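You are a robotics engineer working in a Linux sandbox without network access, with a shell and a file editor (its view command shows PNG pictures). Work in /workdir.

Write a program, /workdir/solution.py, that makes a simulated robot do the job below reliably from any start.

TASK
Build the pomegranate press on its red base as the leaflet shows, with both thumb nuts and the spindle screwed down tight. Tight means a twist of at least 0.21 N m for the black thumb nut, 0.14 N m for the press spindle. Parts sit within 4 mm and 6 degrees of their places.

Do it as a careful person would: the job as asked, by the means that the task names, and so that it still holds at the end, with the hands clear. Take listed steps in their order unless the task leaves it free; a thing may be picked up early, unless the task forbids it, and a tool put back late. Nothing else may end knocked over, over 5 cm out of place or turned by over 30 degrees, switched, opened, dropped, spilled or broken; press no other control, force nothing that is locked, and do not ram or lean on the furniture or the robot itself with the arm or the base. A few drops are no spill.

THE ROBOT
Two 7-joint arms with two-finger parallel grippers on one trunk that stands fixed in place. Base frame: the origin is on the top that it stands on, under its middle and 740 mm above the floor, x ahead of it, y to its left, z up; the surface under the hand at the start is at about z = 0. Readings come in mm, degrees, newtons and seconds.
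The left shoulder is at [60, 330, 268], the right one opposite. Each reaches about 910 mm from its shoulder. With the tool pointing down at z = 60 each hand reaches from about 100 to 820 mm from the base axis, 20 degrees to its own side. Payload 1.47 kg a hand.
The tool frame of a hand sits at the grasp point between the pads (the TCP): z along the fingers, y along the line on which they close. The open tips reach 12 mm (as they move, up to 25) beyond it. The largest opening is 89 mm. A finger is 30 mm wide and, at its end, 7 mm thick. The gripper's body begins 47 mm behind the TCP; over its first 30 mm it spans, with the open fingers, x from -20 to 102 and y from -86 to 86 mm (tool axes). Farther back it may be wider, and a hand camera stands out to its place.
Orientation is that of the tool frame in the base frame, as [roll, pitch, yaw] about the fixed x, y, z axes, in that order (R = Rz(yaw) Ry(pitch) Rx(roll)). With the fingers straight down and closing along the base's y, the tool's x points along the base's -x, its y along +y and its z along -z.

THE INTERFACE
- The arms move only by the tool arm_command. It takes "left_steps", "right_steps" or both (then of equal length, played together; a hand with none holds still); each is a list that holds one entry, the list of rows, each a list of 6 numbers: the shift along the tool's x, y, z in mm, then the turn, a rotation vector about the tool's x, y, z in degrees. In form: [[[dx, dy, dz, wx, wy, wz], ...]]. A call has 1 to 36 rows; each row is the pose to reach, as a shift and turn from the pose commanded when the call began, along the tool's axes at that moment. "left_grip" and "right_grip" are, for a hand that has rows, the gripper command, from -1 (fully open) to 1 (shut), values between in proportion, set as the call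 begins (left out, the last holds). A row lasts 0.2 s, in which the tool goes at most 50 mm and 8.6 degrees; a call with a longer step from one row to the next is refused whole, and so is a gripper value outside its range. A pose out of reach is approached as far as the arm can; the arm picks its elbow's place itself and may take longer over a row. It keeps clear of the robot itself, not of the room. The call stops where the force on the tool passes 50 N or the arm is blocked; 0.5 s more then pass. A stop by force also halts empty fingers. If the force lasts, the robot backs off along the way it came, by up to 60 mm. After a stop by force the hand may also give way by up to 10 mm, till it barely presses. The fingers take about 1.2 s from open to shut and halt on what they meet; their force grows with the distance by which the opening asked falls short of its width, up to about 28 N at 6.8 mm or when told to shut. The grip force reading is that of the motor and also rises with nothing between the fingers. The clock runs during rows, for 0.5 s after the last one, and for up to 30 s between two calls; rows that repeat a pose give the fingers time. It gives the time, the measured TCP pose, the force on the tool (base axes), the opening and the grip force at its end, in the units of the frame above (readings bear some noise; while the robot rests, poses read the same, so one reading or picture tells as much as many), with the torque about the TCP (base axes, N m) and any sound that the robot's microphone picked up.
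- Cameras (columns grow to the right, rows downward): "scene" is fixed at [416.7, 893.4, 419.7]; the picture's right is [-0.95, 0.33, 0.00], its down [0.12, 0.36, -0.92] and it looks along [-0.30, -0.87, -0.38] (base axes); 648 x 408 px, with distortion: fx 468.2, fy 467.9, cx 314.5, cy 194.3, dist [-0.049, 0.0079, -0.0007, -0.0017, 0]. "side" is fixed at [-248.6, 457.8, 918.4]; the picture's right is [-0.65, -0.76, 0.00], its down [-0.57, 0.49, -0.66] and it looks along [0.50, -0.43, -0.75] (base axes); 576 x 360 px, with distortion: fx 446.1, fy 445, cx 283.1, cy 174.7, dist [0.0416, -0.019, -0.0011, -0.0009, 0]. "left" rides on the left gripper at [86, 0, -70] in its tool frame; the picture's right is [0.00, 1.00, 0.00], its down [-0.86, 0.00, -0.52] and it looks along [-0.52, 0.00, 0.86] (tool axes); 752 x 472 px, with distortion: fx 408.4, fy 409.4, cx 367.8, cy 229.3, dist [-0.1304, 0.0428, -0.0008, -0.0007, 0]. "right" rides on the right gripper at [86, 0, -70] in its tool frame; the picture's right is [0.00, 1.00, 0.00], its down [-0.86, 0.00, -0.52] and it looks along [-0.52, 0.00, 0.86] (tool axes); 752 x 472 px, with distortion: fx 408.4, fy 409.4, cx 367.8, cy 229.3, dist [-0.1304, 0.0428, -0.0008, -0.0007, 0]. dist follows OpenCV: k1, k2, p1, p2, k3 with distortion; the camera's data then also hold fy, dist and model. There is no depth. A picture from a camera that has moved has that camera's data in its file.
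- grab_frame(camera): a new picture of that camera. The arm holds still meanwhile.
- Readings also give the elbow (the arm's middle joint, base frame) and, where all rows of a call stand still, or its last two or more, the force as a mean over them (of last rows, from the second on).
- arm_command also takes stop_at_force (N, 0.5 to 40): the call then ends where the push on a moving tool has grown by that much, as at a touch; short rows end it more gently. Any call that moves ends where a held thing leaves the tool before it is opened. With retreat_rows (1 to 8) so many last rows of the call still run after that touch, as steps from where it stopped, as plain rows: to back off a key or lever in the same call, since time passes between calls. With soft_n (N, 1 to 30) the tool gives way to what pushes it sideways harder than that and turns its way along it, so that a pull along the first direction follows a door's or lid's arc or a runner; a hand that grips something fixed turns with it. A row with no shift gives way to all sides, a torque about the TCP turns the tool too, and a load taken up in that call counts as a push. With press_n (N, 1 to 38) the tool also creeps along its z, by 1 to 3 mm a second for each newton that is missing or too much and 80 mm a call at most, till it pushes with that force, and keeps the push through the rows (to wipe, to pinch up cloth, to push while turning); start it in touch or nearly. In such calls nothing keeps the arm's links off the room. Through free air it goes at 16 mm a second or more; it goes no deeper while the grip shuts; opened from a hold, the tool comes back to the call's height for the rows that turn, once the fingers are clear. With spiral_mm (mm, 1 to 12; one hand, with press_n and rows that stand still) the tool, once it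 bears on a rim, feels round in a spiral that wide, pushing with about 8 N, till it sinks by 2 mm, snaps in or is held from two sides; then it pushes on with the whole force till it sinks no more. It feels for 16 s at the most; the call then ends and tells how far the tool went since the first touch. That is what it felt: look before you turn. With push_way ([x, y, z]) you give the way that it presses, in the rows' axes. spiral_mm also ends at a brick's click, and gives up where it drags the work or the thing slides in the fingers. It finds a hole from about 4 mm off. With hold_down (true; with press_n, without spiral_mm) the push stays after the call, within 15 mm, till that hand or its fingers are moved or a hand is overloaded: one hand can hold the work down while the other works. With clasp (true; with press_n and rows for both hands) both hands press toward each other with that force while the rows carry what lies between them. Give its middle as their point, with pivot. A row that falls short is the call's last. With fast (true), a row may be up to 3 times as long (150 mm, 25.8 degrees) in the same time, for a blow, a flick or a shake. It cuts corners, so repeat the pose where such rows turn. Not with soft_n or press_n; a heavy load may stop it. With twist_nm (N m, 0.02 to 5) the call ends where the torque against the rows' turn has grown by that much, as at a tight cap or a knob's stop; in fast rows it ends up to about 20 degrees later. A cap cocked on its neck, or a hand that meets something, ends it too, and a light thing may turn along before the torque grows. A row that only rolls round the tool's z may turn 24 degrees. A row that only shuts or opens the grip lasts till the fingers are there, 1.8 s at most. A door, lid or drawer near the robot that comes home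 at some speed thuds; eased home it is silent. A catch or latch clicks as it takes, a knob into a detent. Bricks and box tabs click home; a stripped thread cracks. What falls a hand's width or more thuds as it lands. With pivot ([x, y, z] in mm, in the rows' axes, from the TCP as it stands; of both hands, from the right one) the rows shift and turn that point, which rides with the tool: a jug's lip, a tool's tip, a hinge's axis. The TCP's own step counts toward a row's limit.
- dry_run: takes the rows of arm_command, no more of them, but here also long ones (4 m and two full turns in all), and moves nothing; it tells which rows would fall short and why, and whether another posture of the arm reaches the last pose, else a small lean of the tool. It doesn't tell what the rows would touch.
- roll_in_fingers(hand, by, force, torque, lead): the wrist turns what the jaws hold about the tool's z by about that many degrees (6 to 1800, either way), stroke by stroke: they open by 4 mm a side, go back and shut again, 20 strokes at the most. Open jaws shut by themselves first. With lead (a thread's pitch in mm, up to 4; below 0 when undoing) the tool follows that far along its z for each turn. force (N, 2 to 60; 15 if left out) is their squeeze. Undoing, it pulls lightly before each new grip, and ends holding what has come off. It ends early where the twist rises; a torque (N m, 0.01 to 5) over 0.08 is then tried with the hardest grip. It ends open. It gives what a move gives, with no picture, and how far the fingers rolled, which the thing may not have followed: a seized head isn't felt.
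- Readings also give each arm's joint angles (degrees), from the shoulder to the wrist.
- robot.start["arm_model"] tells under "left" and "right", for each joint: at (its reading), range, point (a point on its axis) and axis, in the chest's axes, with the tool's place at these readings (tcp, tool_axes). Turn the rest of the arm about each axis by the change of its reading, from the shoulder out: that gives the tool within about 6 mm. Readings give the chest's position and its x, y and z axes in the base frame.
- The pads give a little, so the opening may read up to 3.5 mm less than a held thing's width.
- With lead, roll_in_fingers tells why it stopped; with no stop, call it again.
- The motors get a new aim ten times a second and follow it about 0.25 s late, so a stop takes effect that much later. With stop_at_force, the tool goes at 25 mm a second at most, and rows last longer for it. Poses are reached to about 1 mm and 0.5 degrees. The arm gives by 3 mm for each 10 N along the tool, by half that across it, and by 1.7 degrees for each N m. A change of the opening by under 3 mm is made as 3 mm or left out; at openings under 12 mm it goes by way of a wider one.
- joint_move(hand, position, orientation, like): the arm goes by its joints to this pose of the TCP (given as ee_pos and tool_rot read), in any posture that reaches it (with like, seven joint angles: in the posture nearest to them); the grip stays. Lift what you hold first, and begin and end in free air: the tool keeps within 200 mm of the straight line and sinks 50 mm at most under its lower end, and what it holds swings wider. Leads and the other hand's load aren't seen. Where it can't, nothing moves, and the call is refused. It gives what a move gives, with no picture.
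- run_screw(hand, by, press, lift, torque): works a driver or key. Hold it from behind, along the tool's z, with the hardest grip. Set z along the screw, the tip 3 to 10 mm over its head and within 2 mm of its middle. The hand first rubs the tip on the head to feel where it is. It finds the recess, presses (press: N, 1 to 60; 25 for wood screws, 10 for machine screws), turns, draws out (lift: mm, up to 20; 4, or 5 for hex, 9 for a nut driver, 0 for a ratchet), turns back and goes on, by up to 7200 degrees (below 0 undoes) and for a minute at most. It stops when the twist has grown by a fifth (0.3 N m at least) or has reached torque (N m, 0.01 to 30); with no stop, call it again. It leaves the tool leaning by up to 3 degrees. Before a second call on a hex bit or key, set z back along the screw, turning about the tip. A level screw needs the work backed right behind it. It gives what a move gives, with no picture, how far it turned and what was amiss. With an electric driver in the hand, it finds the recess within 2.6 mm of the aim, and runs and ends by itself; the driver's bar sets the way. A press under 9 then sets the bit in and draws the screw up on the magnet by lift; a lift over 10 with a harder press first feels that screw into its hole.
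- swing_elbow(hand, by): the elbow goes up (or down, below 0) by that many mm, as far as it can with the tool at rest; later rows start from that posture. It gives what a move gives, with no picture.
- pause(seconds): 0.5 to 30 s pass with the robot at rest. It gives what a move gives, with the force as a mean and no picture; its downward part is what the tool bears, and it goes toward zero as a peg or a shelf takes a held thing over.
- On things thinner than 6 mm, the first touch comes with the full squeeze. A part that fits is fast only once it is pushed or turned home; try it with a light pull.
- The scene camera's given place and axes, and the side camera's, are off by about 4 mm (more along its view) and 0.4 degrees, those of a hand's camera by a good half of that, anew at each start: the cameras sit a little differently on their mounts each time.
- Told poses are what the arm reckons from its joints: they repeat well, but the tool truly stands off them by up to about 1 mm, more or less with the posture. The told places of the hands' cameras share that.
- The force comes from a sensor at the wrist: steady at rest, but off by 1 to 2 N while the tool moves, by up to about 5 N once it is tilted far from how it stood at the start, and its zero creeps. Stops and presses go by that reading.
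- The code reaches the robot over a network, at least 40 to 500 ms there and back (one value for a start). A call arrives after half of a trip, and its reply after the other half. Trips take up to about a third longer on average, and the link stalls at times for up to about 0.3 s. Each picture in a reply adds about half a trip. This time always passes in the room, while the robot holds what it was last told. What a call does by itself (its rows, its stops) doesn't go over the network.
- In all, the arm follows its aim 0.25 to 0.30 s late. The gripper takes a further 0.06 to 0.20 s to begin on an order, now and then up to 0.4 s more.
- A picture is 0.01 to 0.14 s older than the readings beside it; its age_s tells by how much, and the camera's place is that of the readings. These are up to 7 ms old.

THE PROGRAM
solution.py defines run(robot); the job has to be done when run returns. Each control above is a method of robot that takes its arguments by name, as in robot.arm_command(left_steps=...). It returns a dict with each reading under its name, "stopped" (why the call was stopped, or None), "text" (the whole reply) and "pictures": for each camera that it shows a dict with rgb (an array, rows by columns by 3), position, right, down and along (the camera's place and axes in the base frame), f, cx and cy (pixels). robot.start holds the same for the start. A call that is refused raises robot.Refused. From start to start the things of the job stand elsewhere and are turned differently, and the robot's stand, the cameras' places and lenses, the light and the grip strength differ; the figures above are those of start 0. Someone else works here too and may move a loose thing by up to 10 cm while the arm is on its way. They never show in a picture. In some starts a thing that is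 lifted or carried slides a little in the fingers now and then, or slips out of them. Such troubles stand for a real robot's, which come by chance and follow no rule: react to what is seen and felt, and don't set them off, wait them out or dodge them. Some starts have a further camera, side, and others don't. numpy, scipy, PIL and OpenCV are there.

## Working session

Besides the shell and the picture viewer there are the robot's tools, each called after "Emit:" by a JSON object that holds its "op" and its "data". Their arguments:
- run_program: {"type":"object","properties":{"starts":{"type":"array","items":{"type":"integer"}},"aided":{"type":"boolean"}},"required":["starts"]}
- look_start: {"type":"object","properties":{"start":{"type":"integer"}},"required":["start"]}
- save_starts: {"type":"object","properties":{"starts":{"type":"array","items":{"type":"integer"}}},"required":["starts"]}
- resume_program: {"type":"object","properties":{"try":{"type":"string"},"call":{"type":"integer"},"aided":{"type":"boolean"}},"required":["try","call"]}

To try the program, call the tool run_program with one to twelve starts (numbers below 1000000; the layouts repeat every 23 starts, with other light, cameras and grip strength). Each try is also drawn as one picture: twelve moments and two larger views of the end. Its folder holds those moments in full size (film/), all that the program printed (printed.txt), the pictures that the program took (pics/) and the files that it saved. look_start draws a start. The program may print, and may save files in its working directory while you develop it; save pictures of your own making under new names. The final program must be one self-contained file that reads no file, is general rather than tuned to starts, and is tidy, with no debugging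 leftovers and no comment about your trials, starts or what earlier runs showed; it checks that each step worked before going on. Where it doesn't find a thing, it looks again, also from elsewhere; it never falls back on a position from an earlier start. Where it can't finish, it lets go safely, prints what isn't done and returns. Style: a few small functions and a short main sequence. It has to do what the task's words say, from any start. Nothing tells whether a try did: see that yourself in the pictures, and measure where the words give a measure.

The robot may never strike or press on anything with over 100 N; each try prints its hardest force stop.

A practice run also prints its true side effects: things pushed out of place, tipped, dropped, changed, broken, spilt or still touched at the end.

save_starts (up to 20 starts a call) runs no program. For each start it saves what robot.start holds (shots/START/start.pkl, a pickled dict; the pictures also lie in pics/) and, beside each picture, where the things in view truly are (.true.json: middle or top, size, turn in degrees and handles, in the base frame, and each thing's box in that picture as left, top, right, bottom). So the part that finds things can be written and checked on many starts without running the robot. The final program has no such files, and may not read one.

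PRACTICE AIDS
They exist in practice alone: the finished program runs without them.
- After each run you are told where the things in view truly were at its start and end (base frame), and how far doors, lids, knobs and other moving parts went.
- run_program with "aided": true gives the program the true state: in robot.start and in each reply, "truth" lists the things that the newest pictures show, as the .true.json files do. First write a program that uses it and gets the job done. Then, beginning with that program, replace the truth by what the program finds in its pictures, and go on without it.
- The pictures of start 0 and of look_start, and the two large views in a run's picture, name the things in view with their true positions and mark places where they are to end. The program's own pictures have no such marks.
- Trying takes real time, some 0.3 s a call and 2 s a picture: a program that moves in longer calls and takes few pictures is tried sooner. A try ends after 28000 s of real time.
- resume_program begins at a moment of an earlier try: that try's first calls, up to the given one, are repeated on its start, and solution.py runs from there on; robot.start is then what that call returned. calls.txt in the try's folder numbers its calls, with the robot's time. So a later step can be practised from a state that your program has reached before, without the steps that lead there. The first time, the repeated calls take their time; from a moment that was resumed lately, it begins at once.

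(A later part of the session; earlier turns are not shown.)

```bash
cd /workdir && for s in 2 3 5 7 9 12; do echo "### $s"; grep '==\|!!\|??\|spiral\|heard\|reach\|left the\|limit' runs/013_start$s/printed.txt | grep -v 'mill crown' | sed 's/np.float64//g; s/ F \[.*\] \[\([^ ]*, \)\{6\}[-0-9]*\]//; s/{.name[^,]*,//; s/.size[^]]*\],//' | cut -c1-250 | awk '/^== /{h=$0; next} {if(h){print h; h=""} print}' | head -22; done
```

```text
### 2
== black spacer
  spiral
  spiral t=145.2 r [263.   26.4 252. ] -173.9 w 20.5 ['the right tool went since the first touch: [1.0, -0.7, -7.9]', 'stopped in row 2 (right hand): it sank and bears again, or is held from two sides; the commanded pose is now the measured one']
== funnel bridge
  !! in hand seated [0.  0.  2.5] tilt 0 yaw -84.0 w 69.5 [245.0, 104.0, 91.0] [85.0, 96.0]
== red crossbar
  !! in hand lifted [-0.3  0.2 -2.2] tilt 0 yaw 16.0 w 28.1 [281.0, 313.0, 235.0] [228.0, 242.0]
  !! in hand seated [ 0.1 -0.4 -0.9] tilt 5 yaw 96.0 w 28.1 [245.0, 104.0, 187.0] [171.0, 202.0]
== black thumb nut
 == stroke 11 twist [0.06, 0.1, 0.11, 0.1, 0.03, 0.14, 0.16, 0.15, 0.12, 0.12, 0.2, 0.18, 0.25, 0.35, 0.19, 0.42]
== black thumb nut
  !! moved red crossbar [246.0, 104.0, 187.0] 96.0 -> [245.0, 104.0, 179.0] 96.0 0
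 == stroke 10 twist [0.1, 0.07, 0.14, 0.06, 0.16, 0.22, 0.19, 0.21, 0.18, 0.07, 0.08, 0.23, 0.31, 0.33, 0.34, 0.43]
== press spindle
  !! in hand above [-0.1  1.  -3.4] tilt 0 yaw 16.0 w 15.8 [245.0, 105.0, 231.0] [197.0, 264.0]
  !! in hand seated [ 0.1  0.7 -4. ] tilt 0 yaw 16.0 w 15.8 [245.0, 104.0, 201.0] [168.0, 235.0]
 == stroke 10 twist [0.13, 0.16, 0.18, 0.2, 0.23, 0.22, 0.49]
### 3
== black spacer
  swing t=79.8 r [440.1  10.6 268.5] -136.3 w 20.4 ['right hand out of reach, approached as far as the arm can: row 10 (row 10: the arm is stretched; short by 20.0 mm and 8.0 degrees)']
  !! in hand seated [-0.6 -0.3 -0.2] tilt 3 yaw 114.0 w 20.4 [434.0, 8.0, 61.0] [28.0, 95.0]
  move t=91.7 r [441.2  13.9 283.2] -135.5 w 31.6 ['right hand out of reach, approached as far as the arm can: row 5 (row 5: the arm is stretched; short by 7.0 mm and 0.0 degrees)']
== funnel bridge
  !! in hand seated [0.1 0.1 0.1] tilt 7 yaw -101.0 w 69.7 [308.0, 170.0, 83.0] [67.0, 100.0]
== white drip spout
  !! in hand seated [-0.6 -0.9  0.2] tilt 7 yaw -100.0 w 59.1 [308.0, 170.0, 84.0] [58.0, 110.0]
== wooden plunger
  !! in hand seated [-1.2 -0.5  0.4] tilt 7 yaw -149.0 w 24.4 [308.0, 169.0, 160.0] [140.0, 180.0]
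== brass spacer
  !! in hand seated [-0.6 -0.4  3.2] tilt 1 yaw -34.0 w 14.8 [322.0, 247.0, 125.0] [86.0, 164.0]
== red crossbar
  !! in hand seated [-0.1 -0.3  0.9] tilt 5 yaw 79.0 w 28.0 [308.0, 170.0, 188.0] [173.0, 202.0]
== black thumb nut
  !! moved leaflet [554.0, 121.0, 133.0] -88.0 -> [586.0, 128.0, 133.0] -89.0 0
  !! in hand lifted [0.3 0.2 2.2] tilt 0 yaw 180.0 w 29.7 [415.0, 220.0, 235.0] [226.0, 244.0]
 == stroke 10 twist [0.16, 0.17, 0.19, 0.23, 0.27, 0.23, 0.25, 0.47]
== black thumb nut
 == stroke 10 twist [0.06, 0.08, 0.04, 0.07, 0.09, 0.09, 0.08, 0.06, 0.07, 0.09, 0.06, 0.06, 0.09, 0.07, 0.08, 0.1, 0.08, 0.11, 0.1, 0.12, 0.12, 0.14, 0.14, 0.18, 0.23]
== press spindle
  !! moved brass spacer [322.0, 247.0, 118.0] -35.0 -> [323.0, 248.0, 132.0] -35.0 0
### 5
== funnel bridge
  move t=184.8 l [243.9 114.1 152.5] -76.0 w 69.1 ['stopped in row 10 (left hand): the force on the tool passed its limit at 66 N (the readings are from after the stop); the commanded pose is now the measured one']
  !! in hand seated [-0.7 -1.6 39.2] tilt 13 yaw 85.0 w 69.1 [244.0, 111.0, 180.0] [154.0, 205.0]
== white drip spout
  move t=221.9 r [246.  115.4 208.4] -125.0 w 59.9 ['stopped in row 3 (right hand): the force on the tool passed its limit at 59 N (the readings are from after the stop); the commanded pose is now the measured one']
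  !! in hand above [-4.2 -5.3  1.4] tilt 15 yaw -95.0 w 59.9 [242.0, 111.0, 180.0] [149.0, 211.0]
  !! lost st position: [0.0, -0.0, 268.0]
stopped in row 3 (right hand): the force on the tool passed its limit at 59 N (the readings are from after the stop); the commanded pose is now the measured one
  !! fell [ 'centre': [242.0, 111.0, 180.0],  'yaw': -95.0, 'tilt': 15, 'foot_top_z': [149.0, 211.0]}]
  !! lying  'centre': [242.0, 111.0, 180.0],  'yaw': -95.0, 'tilt': 15, 'foot_top_z': [149.0, 211.0]}
== seed basket
  move t=257.8 r [245.8 110.5 226.7] -55.5 w 51.6 ['stopped in row 3 (right hand): the force on the tool passed its limit at 55 N (the readings are from after the stop); the commanded pose is now the measured one']
  !! in hand above [ 2.9 -4.9 10.6] tilt 12 yaw -137.0 w 51.6 [249.0, 106.0, 214.0] [183.0, 245.0]
  !! lost .0]
stopped in row 3 (right hand): the force on the tool passed its limit at 55 N (the readings are from after the stop); the commanded pose is now the measured one
  !! fell [ 'centre': [250.0, 103.0, 211.0],  'yaw': -138.0, 'tilt': 16, 'foot_top_z': [178.0, 244.0]}]
  !! lying  'centre': [250.0, 103.0, 211.0],  'yaw': -138.0, 'tilt': 16, 'foot_top_z': [178.0, 244.0]}
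== wooden plunger
  !! moved white drip spout [242.0, 111.0, 180.0] -95.0 -> [246.0, 111.0, 179.0] -95.0 16
  spiral
  spiral t=311.0 l [244.7 116.5 188. ] -134.4 w 25.1 ['the left tool went since the first touch: [-3.3, 1.1, -5.9]', 'stopped in row 2 (left hand): it sank and bears again, or is held from two sides; the commanded pose is now the measured one']
  !! in hand seated [-0.6 -0.5  0.3] tilt 8 yaw -104.0 w 25.1 [242.0, 113.0, 158.0] [137.0, 179.0]
### 7
== funnel bridge
  spiral
  spiral t=170.1 l [257.8  88.2 207.2] 116.0 w 67.9 ['the left tool went since the first touch: [0.7, -0.1, -2.9]']
  move t=172.8 l [261.4  79.3 143.2] 112.9 w 67.2 ['stopped in row 10 (left hand): the force on the tool passed its limit at 65 N (the readings are from after the stop); the commanded pose is now the measured one']
  !! in hand seated [ 1.7  2.8 38.5] tilt 25 yaw -109.0 w 67.2 [263.0, 81.0, 170.0] [124.0, 217.0]
== brass spacer
  spiral
  spiral t=316.6 r [269.3 168.  195.1] -101.1 w 14.9 ['the right tool went since the first touch: [-1.2, 1.0, -80.0]']
== red crossbar
  !! in hand lifted [-1.2  0.5  1.2] tilt 37 yaw -32.0 w 28.1 [211.0, 286.0, 238.0] [177.0, 299.0]
  !! in hand above [ 0.5 -0.9 -2.2] tilt 39 yaw 78.0 w 28.1 [258.0, 92.0, 219.0] [156.0, 282.0]
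  spiral
  spiral t=390.4 l [259.3 110.4 185.4] -105.4 w 28.1 ['the left tool went since the first touch: [1.9, 14.4, -52.8]']
  !! in hand seated [-0.  -0.5 -1.6] tilt 31 yaw 73.0 w 28.1 [257.0, 105.0, 167.0] [114.0, 220.0]
== black thumb nut
  !! in hand above [ 0.2 -0.5  0.4] tilt 18 yaw 90.0 w 30.0 [272.0, 164.0, 223.0] [210.0, 237.0]
  grip t=434.8 l [273.4 163.8 241.9] 48.6 w 43.9 ['heard: thud']
== black thumb nut
  !! moved funnel bridge [330.0, 33.0, 16.0] -87.0 -> [344.0, 18.0, 6.0] -99.0 1
  !! moved red crossbar [256.0, 101.0, 163.0] 74.0 -> [366.0, 133.0, 13.0] -97.0 176
  !! moved black thumb nut [390.0, 73.0, 9.0] -176.0 -> [565.0, 655.0, 18.0] 62.0 90
  !! moved black thumb nut [376.0, 77.0, 9.0] 177.0 -> [390.0, 73.0, 9.0] -176.0 0
### 9
== funnel bridge
  move t=150.3 l [244.5 107.5 150.7] 111.0 w 68.1 ['stopped in row 10 (left hand): the force on the tool passed its limit at 83 N (the readings are from after the stop); the commanded pose is now the measured one']
  !! in hand seated [-3.4 11.3 41.3] tilt 13 yaw -88.0 w 68.1 [241.0, 119.0, 180.0] [153.0, 208.0]
== white drip spout
  move t=179.6 r [243.7 124.  206.9] -117.8 w 58.8 ['stopped in row 3 (right hand): the force on the tool passed its limit at 63 N (the readings are from after the stop); the commanded pose is now the measured one']
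  !! in hand above [-1.  -3.4  0.9] tilt 18 yaw -83.0 w 58.8 [243.0, 121.0, 178.0] [145.0, 212.0]
  !! lost .0]
stopped in row 3 (right hand): the force on the tool passed its limit at 63 N (the readings are from after the stop); the commanded pose is now the measured one
  !! fell [ 'centre': [243.0, 121.0, 178.0],  'yaw': -84.0, 'tilt': 17, 'foot_top_z': [145.0, 211.0]}]
  !! lying  'centre': [243.0, 121.0, 178.0],  'yaw': -84.0, 'tilt': 17, 'foot_top_z': [145.0, 211.0]}
== seed basket
  !! moved funnel bridge [241.0, 119.0, 180.0] -88.0 -> [243.0, 120.0, 177.0] -87.0 17
  move t=215.8 l [242.4 111.2 232.6] 71.9 w 51.5 ['stopped in row 3 (left hand): the force on the tool passed its limit at 50 N (the readings are from after the stop); the commanded pose is now the measured one']
  !! in hand above [ 1.5  3.9 17.3] tilt 17 yaw 10.0 w 51.5 [245.0, 118.0, 227.0] [193.0, 262.0]
  !! lost 0.0]
stopped in row 3 (left hand): the force on the tool passed its limit at 50 N (the readings are from after the stop); the commanded pose is now the measured one
  !! fell [ 'centre': [247.0, 138.0, 213.0],  'yaw': -8.0, 'tilt': 55, 'foot_top_z': [173.0, 254.0]}]
  !! lying  'centre': [247.0, 138.0, 213.0],  'yaw': -8.0, 'tilt': 55, 'foot_top_z': [173.0, 254.0]}
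== wooden plunger
  !! in hand above [-1.4  0.1 -0. ] tilt 8 yaw 109.0 w 24.4 [240.0, 117.0, 181.0] [160.0, 202.0]
  !! in hand seated [-0.9  0.2 -0.1] tilt 8 yaw 109.0 w 24.4 [240.0, 116.0, 144.0] [123.0, 165.0]
== brass spacer
### 12
== black spacer
  swing t=94.8 r [411.6  38.9 269. ] -134.1 w 20.5 ['right hand out of reach, approached as far as the arm can: row 8 (row 8: the arm is stretched; short by 16.0 mm and 4.0 degrees)']
  move t=100.3 r [413.5  40.1 213.3] -134.1 w 20.5 ['right hand out of reach, approached as far as the arm can: row 5 (row 5: joint 4 at its end (1 is at the shoulder); short by 10.0 mm and 0.0 degrees)']
  move t=101.6 r [414.5  41.1 202.7] -134.1 w 20.5 ['right hand out of reach, approached as far as the arm can: row 1 (row 1: joint 4 at its end (1 is at the shoulder); short by 12.0 mm and 0.0 degrees)']
  grip t=103.6 r [414.4  41.  202.4] -134.1 w 31.7 ['heard: thud']
  move t=106.2 r [413.8  40.7 257.5] -134.1 w 31.7 ['right hand out of reach, approached as far as the arm can: row 1 (row 1: the arm is stretched; short by 6.0 mm and 0.0 degrees)']
== funnel bridge
  !! in hand seated [-0.5  0.3  0.4] tilt 7 yaw -96.0 w 69.4 [297.0, 148.0, 83.0] [66.0, 100.0]
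== white drip spout
  !! in hand seated [ 0.3 -1.8  0.8] tilt 7 yaw 145.0 w 59.2 [297.0, 147.0, 85.0] [58.0, 111.0]
== seed basket
  spiral
  spiral t=280.2 l [297.  146.6 140.1] 114.3 w 52.5 ['the left tool went since the first touch: [-1.9, 1.5, -2.6]']
  !! in hand seated [ 0.9 -0.1 -0.2] tilt 6 yaw -156.0 w 52.5 [296.0, 150.0, 117.0] [89.0, 145.0]
== wooden plunger
  !! in hand seated [-0.1  0.   1.1] tilt 4 yaw -108.0 w 25.0 [298.0, 147.0, 161.0] [142.0, 179.0]
== red crossbar
  !! in hand seated [0.4 0.1 0.5] tilt 4 yaw 84.0 w 28.2 [298.0, 148.0, 180.0] [167.0, 192.0]
== black thumb nut
 == stroke 10 twist [0.13, 0.18, 0.2, 0.22, 0.26, 0.28, 0.27, 0.52]
== black thumb nut
 == stroke 10 twist [0.05, 0.06, 0.08, 0.08, 0.09, 0.09, 0.09, 0.1, 0.07, 0.09, 0.08, 0.1, 0.08, 0.03, 0.07, 0.08, 0.09, 0.09, 0.08, 0.09, 0.11, 0.12, 0.11, 0.14, 0.13]
```

```bash
cd /workdir; ls; ls dev runs; wc -l dev/*.py; cat dev/aided3.py
```

```text
dev
pics
runs
shots
solution.py
start0
tmp
dev:
aided1.py
aided2.py
aided3.py
ba.py
cam.py
cams.py
collect.py
fing.py
fing2.py
kin.py
m.py
meas.py
plan_off.py
sheet.py
summ.py

runs:
003_start0
004_start7
005_start7
006_start10
007_start10
007_start15
008_start0
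009_start0
010_start0
011_start0
012_start0
012_start1
013_start12
013_start2
013_start3
013_start5
013_start7
013_start9
  141 dev/aided1.py
  170 dev/aided2.py
  220 dev/aided3.py
   95 dev/ba.py
   28 dev/cam.py
    8 dev/cams.py
   79 dev/collect.py
   15 dev/fing.py
   38 dev/fing2.py
   37 dev/kin.py
   11 dev/m.py
   18 dev/meas.py
   55 dev/plan_off.py
   10 dev/sheet.py
   10 dev/summ.py
  935 total
import numpy as np, pickle
from collections import namedtuple
from scipy.spatial.transform import Rotation as Rot
np.set_printoptions(precision=1,suppress=True,linewidth=200)
def pose(x=0,y=0,z=0,roll=0,pitch=0,yaw=0):
    T=np.eye(4); T[:3,:3]=Rot.from_euler('xyz',[roll,pitch,yaw],degrees=True).as_matrix(); T[:3,3]=x,y,z; return T
inv=np.linalg.inv
def move(T,P): return P@T[:3,:3].T+T[:3,3]
def wrap(a): return (a+180)%360-180
def heading(T): return np.degrees(np.arctan2(-T[0,1],T[1,1]))
def down(p,yaw,lean=0): return pose(*p,0,lean,yaw)@pose(pitch=180)
def tip(w): return np.sqrt(55**2-(w/2-9)**2)-30
def hand_boxes(w):
    t,a=tip(w),w/2
    half=np.array([(-15,15,a,a+7,t-11,t),(-15,15,a,a+14,t-40,t-11),(-15,15,a,a+26,t-60,t-35),(-15,15,0,a+45,t-85,t-60)])
    return np.vstack([half,half[:,[0,1,3,2,4,5]]*[1,1,-1,-1,1,1],[(-21,30,-50,50,-82,-47),(-37,37,-50,50,-150,-82),(-56,-33,-16,16,-118,-82),(74,110,-16,16,-101,-65),(30,92,-10,10,-117,-101),(-45,45,-45,45,-310,-150)]])
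def post(x,y,r,top,z0=0):
    a=np.linspace(0,2*np.pi,int(8+r/2),endpoint=False)
    return np.array([(x+r*np.cos(b),y+r*np.sin(b),z) for z in np.arange(top,z0,-max(8,r/3)) for b in a]+[(x,y,top)])
def clearance(T,w,P):
    b=hand_boxes(w); p=move(inv(T),P); p=p[(np.abs(p-(20,0,-140))<(130,130,210)).all(1)][:,None]
    d=np.maximum(b[:,::2]-p,p-b[:,1::2])
    return (np.linalg.norm(np.maximum(d,0),axis=2)+np.minimum(d.max(2),0)).min(initial=40)
LOG=[]
class Arm:
    def __init__(s,robot,h):
        s.robot,s.h=robot,h; s.r=robot.start; m=s.r['arm_model'][h]; c=np.array(s.r['chest position'])
        s.at=np.array(m['at']); s.rng=np.array(m['range']); s.pt=np.array(m['point'])+c; s.ax=np.array(m['axis']); s.ax/=np.linalg.norm(s.ax,axis=1)[:,None]
        s.tcp=np.array(m['tcp'])+c; s.R=np.array(m['tool_axes']).T; s.aim=s.T; s.parked=False
    @property
    def T(s): return pose(*s.r[s.h+'_ee_pos'],*s.r[s.h+'_tool_rot'])
    @property
    def q(s): return np.array(s.r[s.h+'_joint angles'])
    @property
    def w(s): return s.r[s.h+'_grip_width']
    def fk(s,q):
        R=np.eye(3); t=np.zeros(3); P=[];A=[]
        for p,a,r in zip(s.pt,s.ax,Rot.from_rotvec(s.ax*(q-s.at)[:,None],degrees=True).as_matrix()):
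            P.append(R@p+t); A.append(R@a); t=R@(p-r@p)+t; R=R@r
        return R@s.tcp+t, R@s.R, np.array(P), np.array(A)
    def polar(s,T):
        d=T[:2,3]-s.pt[0,:2]; return np.hypot(*d),np.degrees(np.arctan2(d[1],d[0]))
    def ik(s,T):
        az=s.polar(T@pose(z=-270))[1]; sg=s.ax[0,2]
        q=np.array([sg*az,-20,0,120,0,70,sg*wrap(az-heading(T)+180)],float)
        for _ in range(25):
            p0,R0,P,A=s.fk(q); e=np.r_[(T[:3,3]-p0)/300,Rot.from_matrix(T[:3,:3]@R0.T).as_rotvec()]
            if np.linalg.norm(e)<1e-3:
                q[6]=wrap(q[6]); return q
            J=np.vstack([np.cross(A,p0-P).T/300,A.T]); J[:,2]=0
            d=np.degrees(J.T@np.linalg.solve(J@J.T+1e-4*np.eye(6),e)); q+=d*min(1,25/np.abs(d).max())
    def slack(s,T):
        q=s.ik(T)
        if q is None: return -99
        return min(4*(181-q[3]),q[3]-25,165-abs(q[6]),100-abs(q[4]),q[5]-12,160-q[5])
    def show(s,tag):
        r=s.r; ex=[l for l in r['text'].split('\n') if not l.startswith(('left_','right_','t:','chest')) and 'allow' not in l and 'so far' not in l]
        print(f"  {tag} t={r['t']} {s.h[0]}",s.T[:3,3],round(heading(s.T),1),'w',s.w,'F',r[s.h+'_contact_force'],'M',r[s.h+'_ft_torque'],s.q.round().astype(int).tolist(),str(ex)[:(50 if 'asked' in str(ex) else 400)] if ex else '')
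    def jump(s,T):
        q=s.ik(T); q[6]=np.clip(q[6],-170,170); s.parked=False
        s.r=s.robot.joint_move(hand=s.h,position=T[:3,3].tolist(),orientation=Rot.from_matrix(T[:3,:3]).as_euler('xyz',degrees=True).tolist(),like=q.tolist()); s.aim=T; s.show('jump')
    def follow(s,Ts,tag='move',**kw):
        for i in range(0,len(Ts),36):
            rows=[]
            for T in Ts[i:i+36]:
                D=inv(s.aim)@T; rows.append([*D[:3,3].tolist(),*Rot.from_matrix(D[:3,:3]).as_rotvec(degrees=True).tolist()])
            s.r=s.robot.arm_command(**{s.h+'_steps':[rows]},**kw); s.aim=T; s.show(tag)
            if s.r['stopped'] or 'press_n' in kw or 'soft_n' in kw: s.aim=s.T
            if s.r['stopped']: return False
        return True
    def line(s,T,step=35,**kw):
        D=inv(s.aim)@T; v=Rot.from_matrix(D[:3,:3]).as_rotvec(degrees=True); n=int(max(1,np.ceil(max(np.linalg.norm(D[:3,3])/step,np.linalg.norm(v)/8))))
        Ts=[]
        for k in np.arange(1,n+1)/n:
            E=np.eye(4); E[:3,:3]=Rot.from_rotvec(v*k,degrees=True).as_matrix(); E[:3,3]=D[:3,3]*k; Ts.append(s.aim@E)
        return s.follow(Ts,**kw)
    def rise(s,dz,**kw): return s.line(pose(z=dz)@s.aim,**kw)
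    def swing(s,T):
        A=s.aim; (r0,a0),(r1,a1)=s.polar(A),s.polar(T); j=s.q[6]*s.ax[0,2]
        turn=wrap(heading(T)-heading(A)); turn+=360*np.round((a1-a0-turn+j-s.ik(T)[6]*s.ax[0,2])/360)
        n=int(np.ceil(max(abs(turn)/8,np.hypot(np.radians(a1-a0)*max(r0,r1),r1-r0)/35,abs(T[2,3]-A[2,3])/30,1))); Ts=[]
        for k in np.arange(1,n)/n:
            r,a=r0+k*(r1-r0),np.radians(a0+k*(a1-a0)); E=pose(yaw=k*turn)@A
            E[:3,3]=s.pt[0,0]+r*np.cos(a),s.pt[0,1]+r*np.sin(a),A[2,3]+k*(T[2,3]-A[2,3]); Ts.append(E)
        return s.follow(Ts+[T],'swing')
    def grip(s,w): s.follow([s.aim],'grip',**{s.h+'_grip':float(np.clip(1-2*w/89,-1,1))})
    def shot(s,tag):
        r=s.robot.grab_frame(camera=s.h); LOG.append(dict(tag=tag,hand=s.h,pic=r['pictures'][s.h],pos=s.r[s.h+'_ee_pos'],rpy=s.r[s.h+'_tool_rot'],w=s.w,truth=r.get('truth')))
        return r.get('truth')
    def park(s):
        if s.parked: return
        s.jump(down([165,715,330],165) if s.h=='left' else down([400,-520,330],60)); s.parked=True
def at_height(T,z): return pose(z=z-T[2,3])@T
def run(robot):
    try: main(robot)
    finally: pickle.dump(dict(log=LOG),open('log.pkl','wb')); print(' \n'*1500)
def main(robot):
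    L,R=Arm(robot,'left'),Arm(robot,'right'); TR={}
    def note(truth):
        for t in truth:
            l=TR.setdefault(t['name'],[]); two=2 if 'spacer' in t['name'] or 'nut' in t['name'] else 1
            d=[np.linalg.norm(np.subtract(u['centre'],t['centre'])) for u in l]
            if len(l)<two and min(d,default=99)>20: l.append(t)
            elif min(d)>2 and sum(u['name']==t['name'] for u in truth)<two and two==2 and min(d)>20: print('  ?? new place',t)
            else:
                u=l[int(np.argmin(d))]
                if min(d)>3: print('  !! moved',t['name'],u['centre'],u['yaw'],'->',t['centre'],t['yaw'],t['tilt'])
                u.update(t)
    note(robot.start['truth'])
    def survey(a,ps):
        for x,y,yaw in ps:
            a.jump(down((x,y,300),yaw,25)); note(a.shot('survey'))
    L.park(); survey(R,[(380,-300,90),(230,-200,150),(420,0,130),(220,0,150)]); R.park(); survey(L,[(220,130,180),(420,150,180),(350,370,180)])
    b=TR['red press base'][0]
    lf=TR['leaflet'][0]['centre']
    def Bp(): return pose(*b['centre'][:2],0,yaw=b['yaw'])
    fixed=[post(0,0,58,80),post(35,0,42,115),post(0,0,30,500),post(60,330,60,330),post(60,-330,60,330)]
    fixed+=[np.array([(lf[0]-96+h*.72,y,h+5) for h in range(0,270,15) for y in np.arange(lf[1]-210,lf[1]+220,20)])]
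    built=[post(x,0,4,194) for x in (-78,78)]
    loose=[t for n in TR for t in TR[n] if n not in('red press base','leaflet','bar rest','funnel bridge','red crossbar') and 'board' not in n]
    def cloud(): return np.vstack(fixed+[move(Bp(),p) for p in built]+[post(*t['centre'][:2],t['size'][0]/2,t['foot_top_z'][1]) for t in loose])
    def best(a,Ts,w,P,top,j7=None):
        o=sorted(((min(clearance(T,w,P),20),k) for k,T in enumerate(Ts)),reverse=True); r=(-99,0)
        for c,k in o:
            if c<r[0]: break
            sl=min(a.slack(Ts[k]),a.slack(at_height(Ts[k],top)))
            if sl>0: r=max(r,(c+min(0,sl-15)*.4-(0 if j7 is None else abs(a.ik(Ts[k])[6]*a.ax[0,2]-j7)*.2),k))
        return r
    def job(arms,t,h,w,x,entry,seat,leans=(0,-15,-30),offs=None,extra=None):
        print('==',t['name']); n=t['name']; at=Bp()@pose(x)
        loose[:]=[u for u in loose if u is not t]
        def mine(tag):
            u=[u for u in a.shot(n+' '+tag) if u['name']==n]
            return min(u,key=lambda u:np.linalg.norm(np.subtract(u['centre'],a.T[:3,3]))) if u else None
        def inhand(tag):
            u=mine(tag)
            if u is None: print('  !! not in view',tag); return None
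            d=np.array(u['centre'])-move(a.T@inv(G),np.array([0,0,t['size'][2]/2]))
            if np.linalg.norm(d)>2.2 or u['tilt']>1 or a.w<w-5: print('  !! in hand',tag,d,'tilt',u['tilt'],'yaw',u['yaw'],'w',a.w,u['centre'],u['foot_top_z'])
            return d if np.linalg.norm(d)>2.2 else np.zeros(3)
        for attempt in range(4):
            if t['tilt']>10: print('  !! lying',t); return
            S=pose(*t['centre'][:2],t['foot_top_z'][0],yaw=t['yaw']); wo=min(89,w+24); P=cloud(); top=max(215+h+25-tip(w),255)
            E=at@pose(z=seat); o=[]
            for a in arms:
                if (R if a is L else L).polar(S)[0]<270: continue
                P=np.vstack([cloud(),post(60,-330 if a is L else 330,150,700,180)])
                for lean in leans:
                    Gs=[down((0,0,h),y,lean)@pose(z=10-tip(w)) for y in (offs or range(0,360,10))]
                    for G in ([[g] for g in Gs] if offs else [Gs]):
                        c1,k=best(a,[S@g for g in G],wo,P,top); g=G[k]
                        if c1<-50: continue
                        Ts=[E@pose(yaw=y)@g for y in ((0,180) if offs and 'spindle' not in n else range(0,360,10))]
                        c2,k=best(a,Ts,w+10,P,top,-130 if extra else None); o.append((min(c1,c2+8)-abs(lean)*.1,a,lean,g,Ts[k],c1,c2))
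            _,a,lean,G,Tend,c1,c2=max(o,key=lambda e:e[0]); print(' plan',a.h,lean,round(c1,1),round(c2,1))
            (R if a is L else L).park(); T=S@G; up=(T[:3,:3].T@[0,0,-1]).tolist()
            if a.aim[2,3]<270: a.line(at_height(a.aim,280))
            a.jump(at_height(T,top+20)); a.grip(wo); moved=False
            for tag,dz in (('high',top+20-T[2,3]),('hover',t['size'][2]-h+55),('near',25)):
                a.line(pose(z=dz)@T); tr=a.shot(n+' '+tag); note([u for u in tr if u['centre'][2]<100 or u['name']!=n])
                u=[u for u in tr if u['name']==n and np.linalg.norm(np.subtract(u['centre'][:2],S[:2,3]))<3]
                if not u and tag!='high' or np.linalg.norm(np.subtract(t['centre'][:2],S[:2,3]))>3:
                    print('  !! gone at',tag); moved=True; break
            if moved:
                a.line(at_height(a.aim,300)); a.jump(down((*S[:2,3]+(60,0),300),180,25))
                u=[u for u in a.shot('search') if u['name']==n and u['centre'][2]<100 and all(np.linalg.norm(np.subtract(u['centre'],v['centre']))>5 for v in loose)]
                t.update(min(u,key=lambda u:np.linalg.norm(np.subtract(u['centre'][:2],S[:2,3])))); print('  !! now',t['centre'],t['yaw']); continue
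            a.line(T,stop_at_force=6); a.grip(0); inhand('closed')
            ok=a.rise(35,step=10) and a.line(at_height(a.aim,top)); d=inhand('lifted'); zb=Tend[2,3]-E[2,3]
            if ok and a.w>w-5: ok=a.swing(at_height(Tend,top)) and a.line(at_height(Tend,entry+zb+15)); d=inhand('above')
            if not ok or a.w<w-5:
                print('  !! lost',a.r['text'][-300:]); robot.pause(seconds=3); a.grip(89); p=a.T[:3,3]; a.line(at_height(a.aim,300)); a.jump(down((*p[:2]+(60,0),300),180,25))
                u=[u for u in a.shot('search') if u['name']==n and all(np.linalg.norm(np.subtract(u['centre'],v['centre']))>5 for v in loose)]
                print('  !! fell',u)
                if not u: return
                t.update(min(u,key=lambda u:u['centre'][2])); continue
            break
        Tend=pose(*-d)@Tend; zb-=d[2]
        if d.any(): a.line(at_height(Tend,entry+zb+15))
        ok=a.line(at_height(Tend,entry+zb-8),stop_at_force=5)
        if not ok and a.T[2,3]-zb>entry-4 and 'nut' not in n and seat<entry-6:
            print('  spiral'); a.follow([a.aim]*2,'spiral',press_n=8,spiral_mm=4,push_way=up)
        if 'nut' not in n:
            if a.aim[2,3]>Tend[2,3]+12: a.line(at_height(a.aim,Tend[2,3]+10),step=10)
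            a.line(at_height(a.aim,Tend[2,3]-12),stop_at_force=5); inhand('seated')
        print(' bottom at',round(a.T[2,3]-zb,1),'seat',seat)
        if extra: extra(a)
        if 'bridge' in n or 'cross' in n: built.extend(post(x,0,14,seat+t['size'][2],seat) for x in range(-78,79,13))
        if 'cross' not in n: built.append(post(x,0,w/2,seat+t['size'][2],seat))
        a.grip(max(a.w,w+(5 if 'plunger' in n else 10))); a.rise(30,step=15); a.line(at_height(a.aim,max(290,a.aim[2,3]))); a.grip(89)
        u=mine('done')
        if u: t.update(u); print(' truth',move(inv(at),np.array(u['centre'])),u['yaw'],u['tilt'],u['foot_top_z'])
    def tr(a,n): print(' truth',[(u['centre'],u['yaw'],u['tilt'],u['foot_top_z']) for u in a.shot(n+' turned') if n in u['name'] and u['centre'][2]>100])
    def strokes(a,n,wo,goal,pitch):
        a.follow([a.aim@pose(yaw=10*i) for i in range(1,23)],'start',press_n=4,twist_nm=.2); z=a.T[2,3]
        print(' fast?',not a.rise(3,stop_at_force=3)); a.line(at_height(a.aim,z)); C=a.aim.copy(); turned=0; total=0
        for k in range(22):
            a.grip(wo); zero=a.r[a.h+'_ft_torque'][2]; C=C@pose(z=pitch/2)
            a.follow([a.aim@pose(yaw=-22.5*i) for i in range(1,9)],'back'); a.line(C@pose(yaw=-180)); a.grip(0)
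            st=22.5 if k<8 else 5
            ok=a.follow([a.aim@pose(yaw=st*i) for i in range(1,int(180/st)+1)],'turn',twist_nm=.1 if k>=8 else .2)
            if not ok:
                tr(a,n); M=[]
                for i in range(25):
                    a.follow([a.aim@pose(yaw=3)],'step'); M.append(a.r[a.h+'_ft_torque'][2]-zero)
                    if M[-1]>goal: break
                print(' == stroke',k,'twist',np.round(M,2).tolist()); tr(a,n); a.grip(wo); tr(a,n); return
    def nut(a): strokes(a,'nut',44,.4,1.25)
    def spindle(a): strokes(a,'spindle',70,.32,1.5)
    BL=(0,-6,-12,-18)
    job([R,L],TR['steel juice beaker'][0],36,56,0,30,20)
    for t,r in zip(TR['black spacer'],(-78,78)): job([R],t,54,22,r,194,20,leans=(-38,))
    job([L],TR['funnel bridge'][0],8.6,70,0,194,85,offs=[k+s*a for k in(0,180) for s in(1,-1) for a in (20,25,30,35)],leans=BL)
    job([R,L],TR['white drip spout'][0],41,60,0,95,69)
    job([R,L],TR['seed basket'][0],36,52,0,113,99)
    job([R,L],TR['wooden plunger'][0],33,26,0,149,131)
    for t,r in zip(TR['brass spacer'],(-78,78)): job([R],t,66,16,r,194,94)
    job([L],TR['red crossbar'][0],10,28,0,194,172,offs=[0,180],leans=BL)
    for t,r in zip(TR['black thumb nut'],(-78,78)): job([L,R],t,15,30,r,194,186,extra=nut,leans=(0,))
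    job([R],TR['press spindle'][0],62,16,0,186,167,offs=[0,180],extra=spindle,leans=(0,)); R.park()
```

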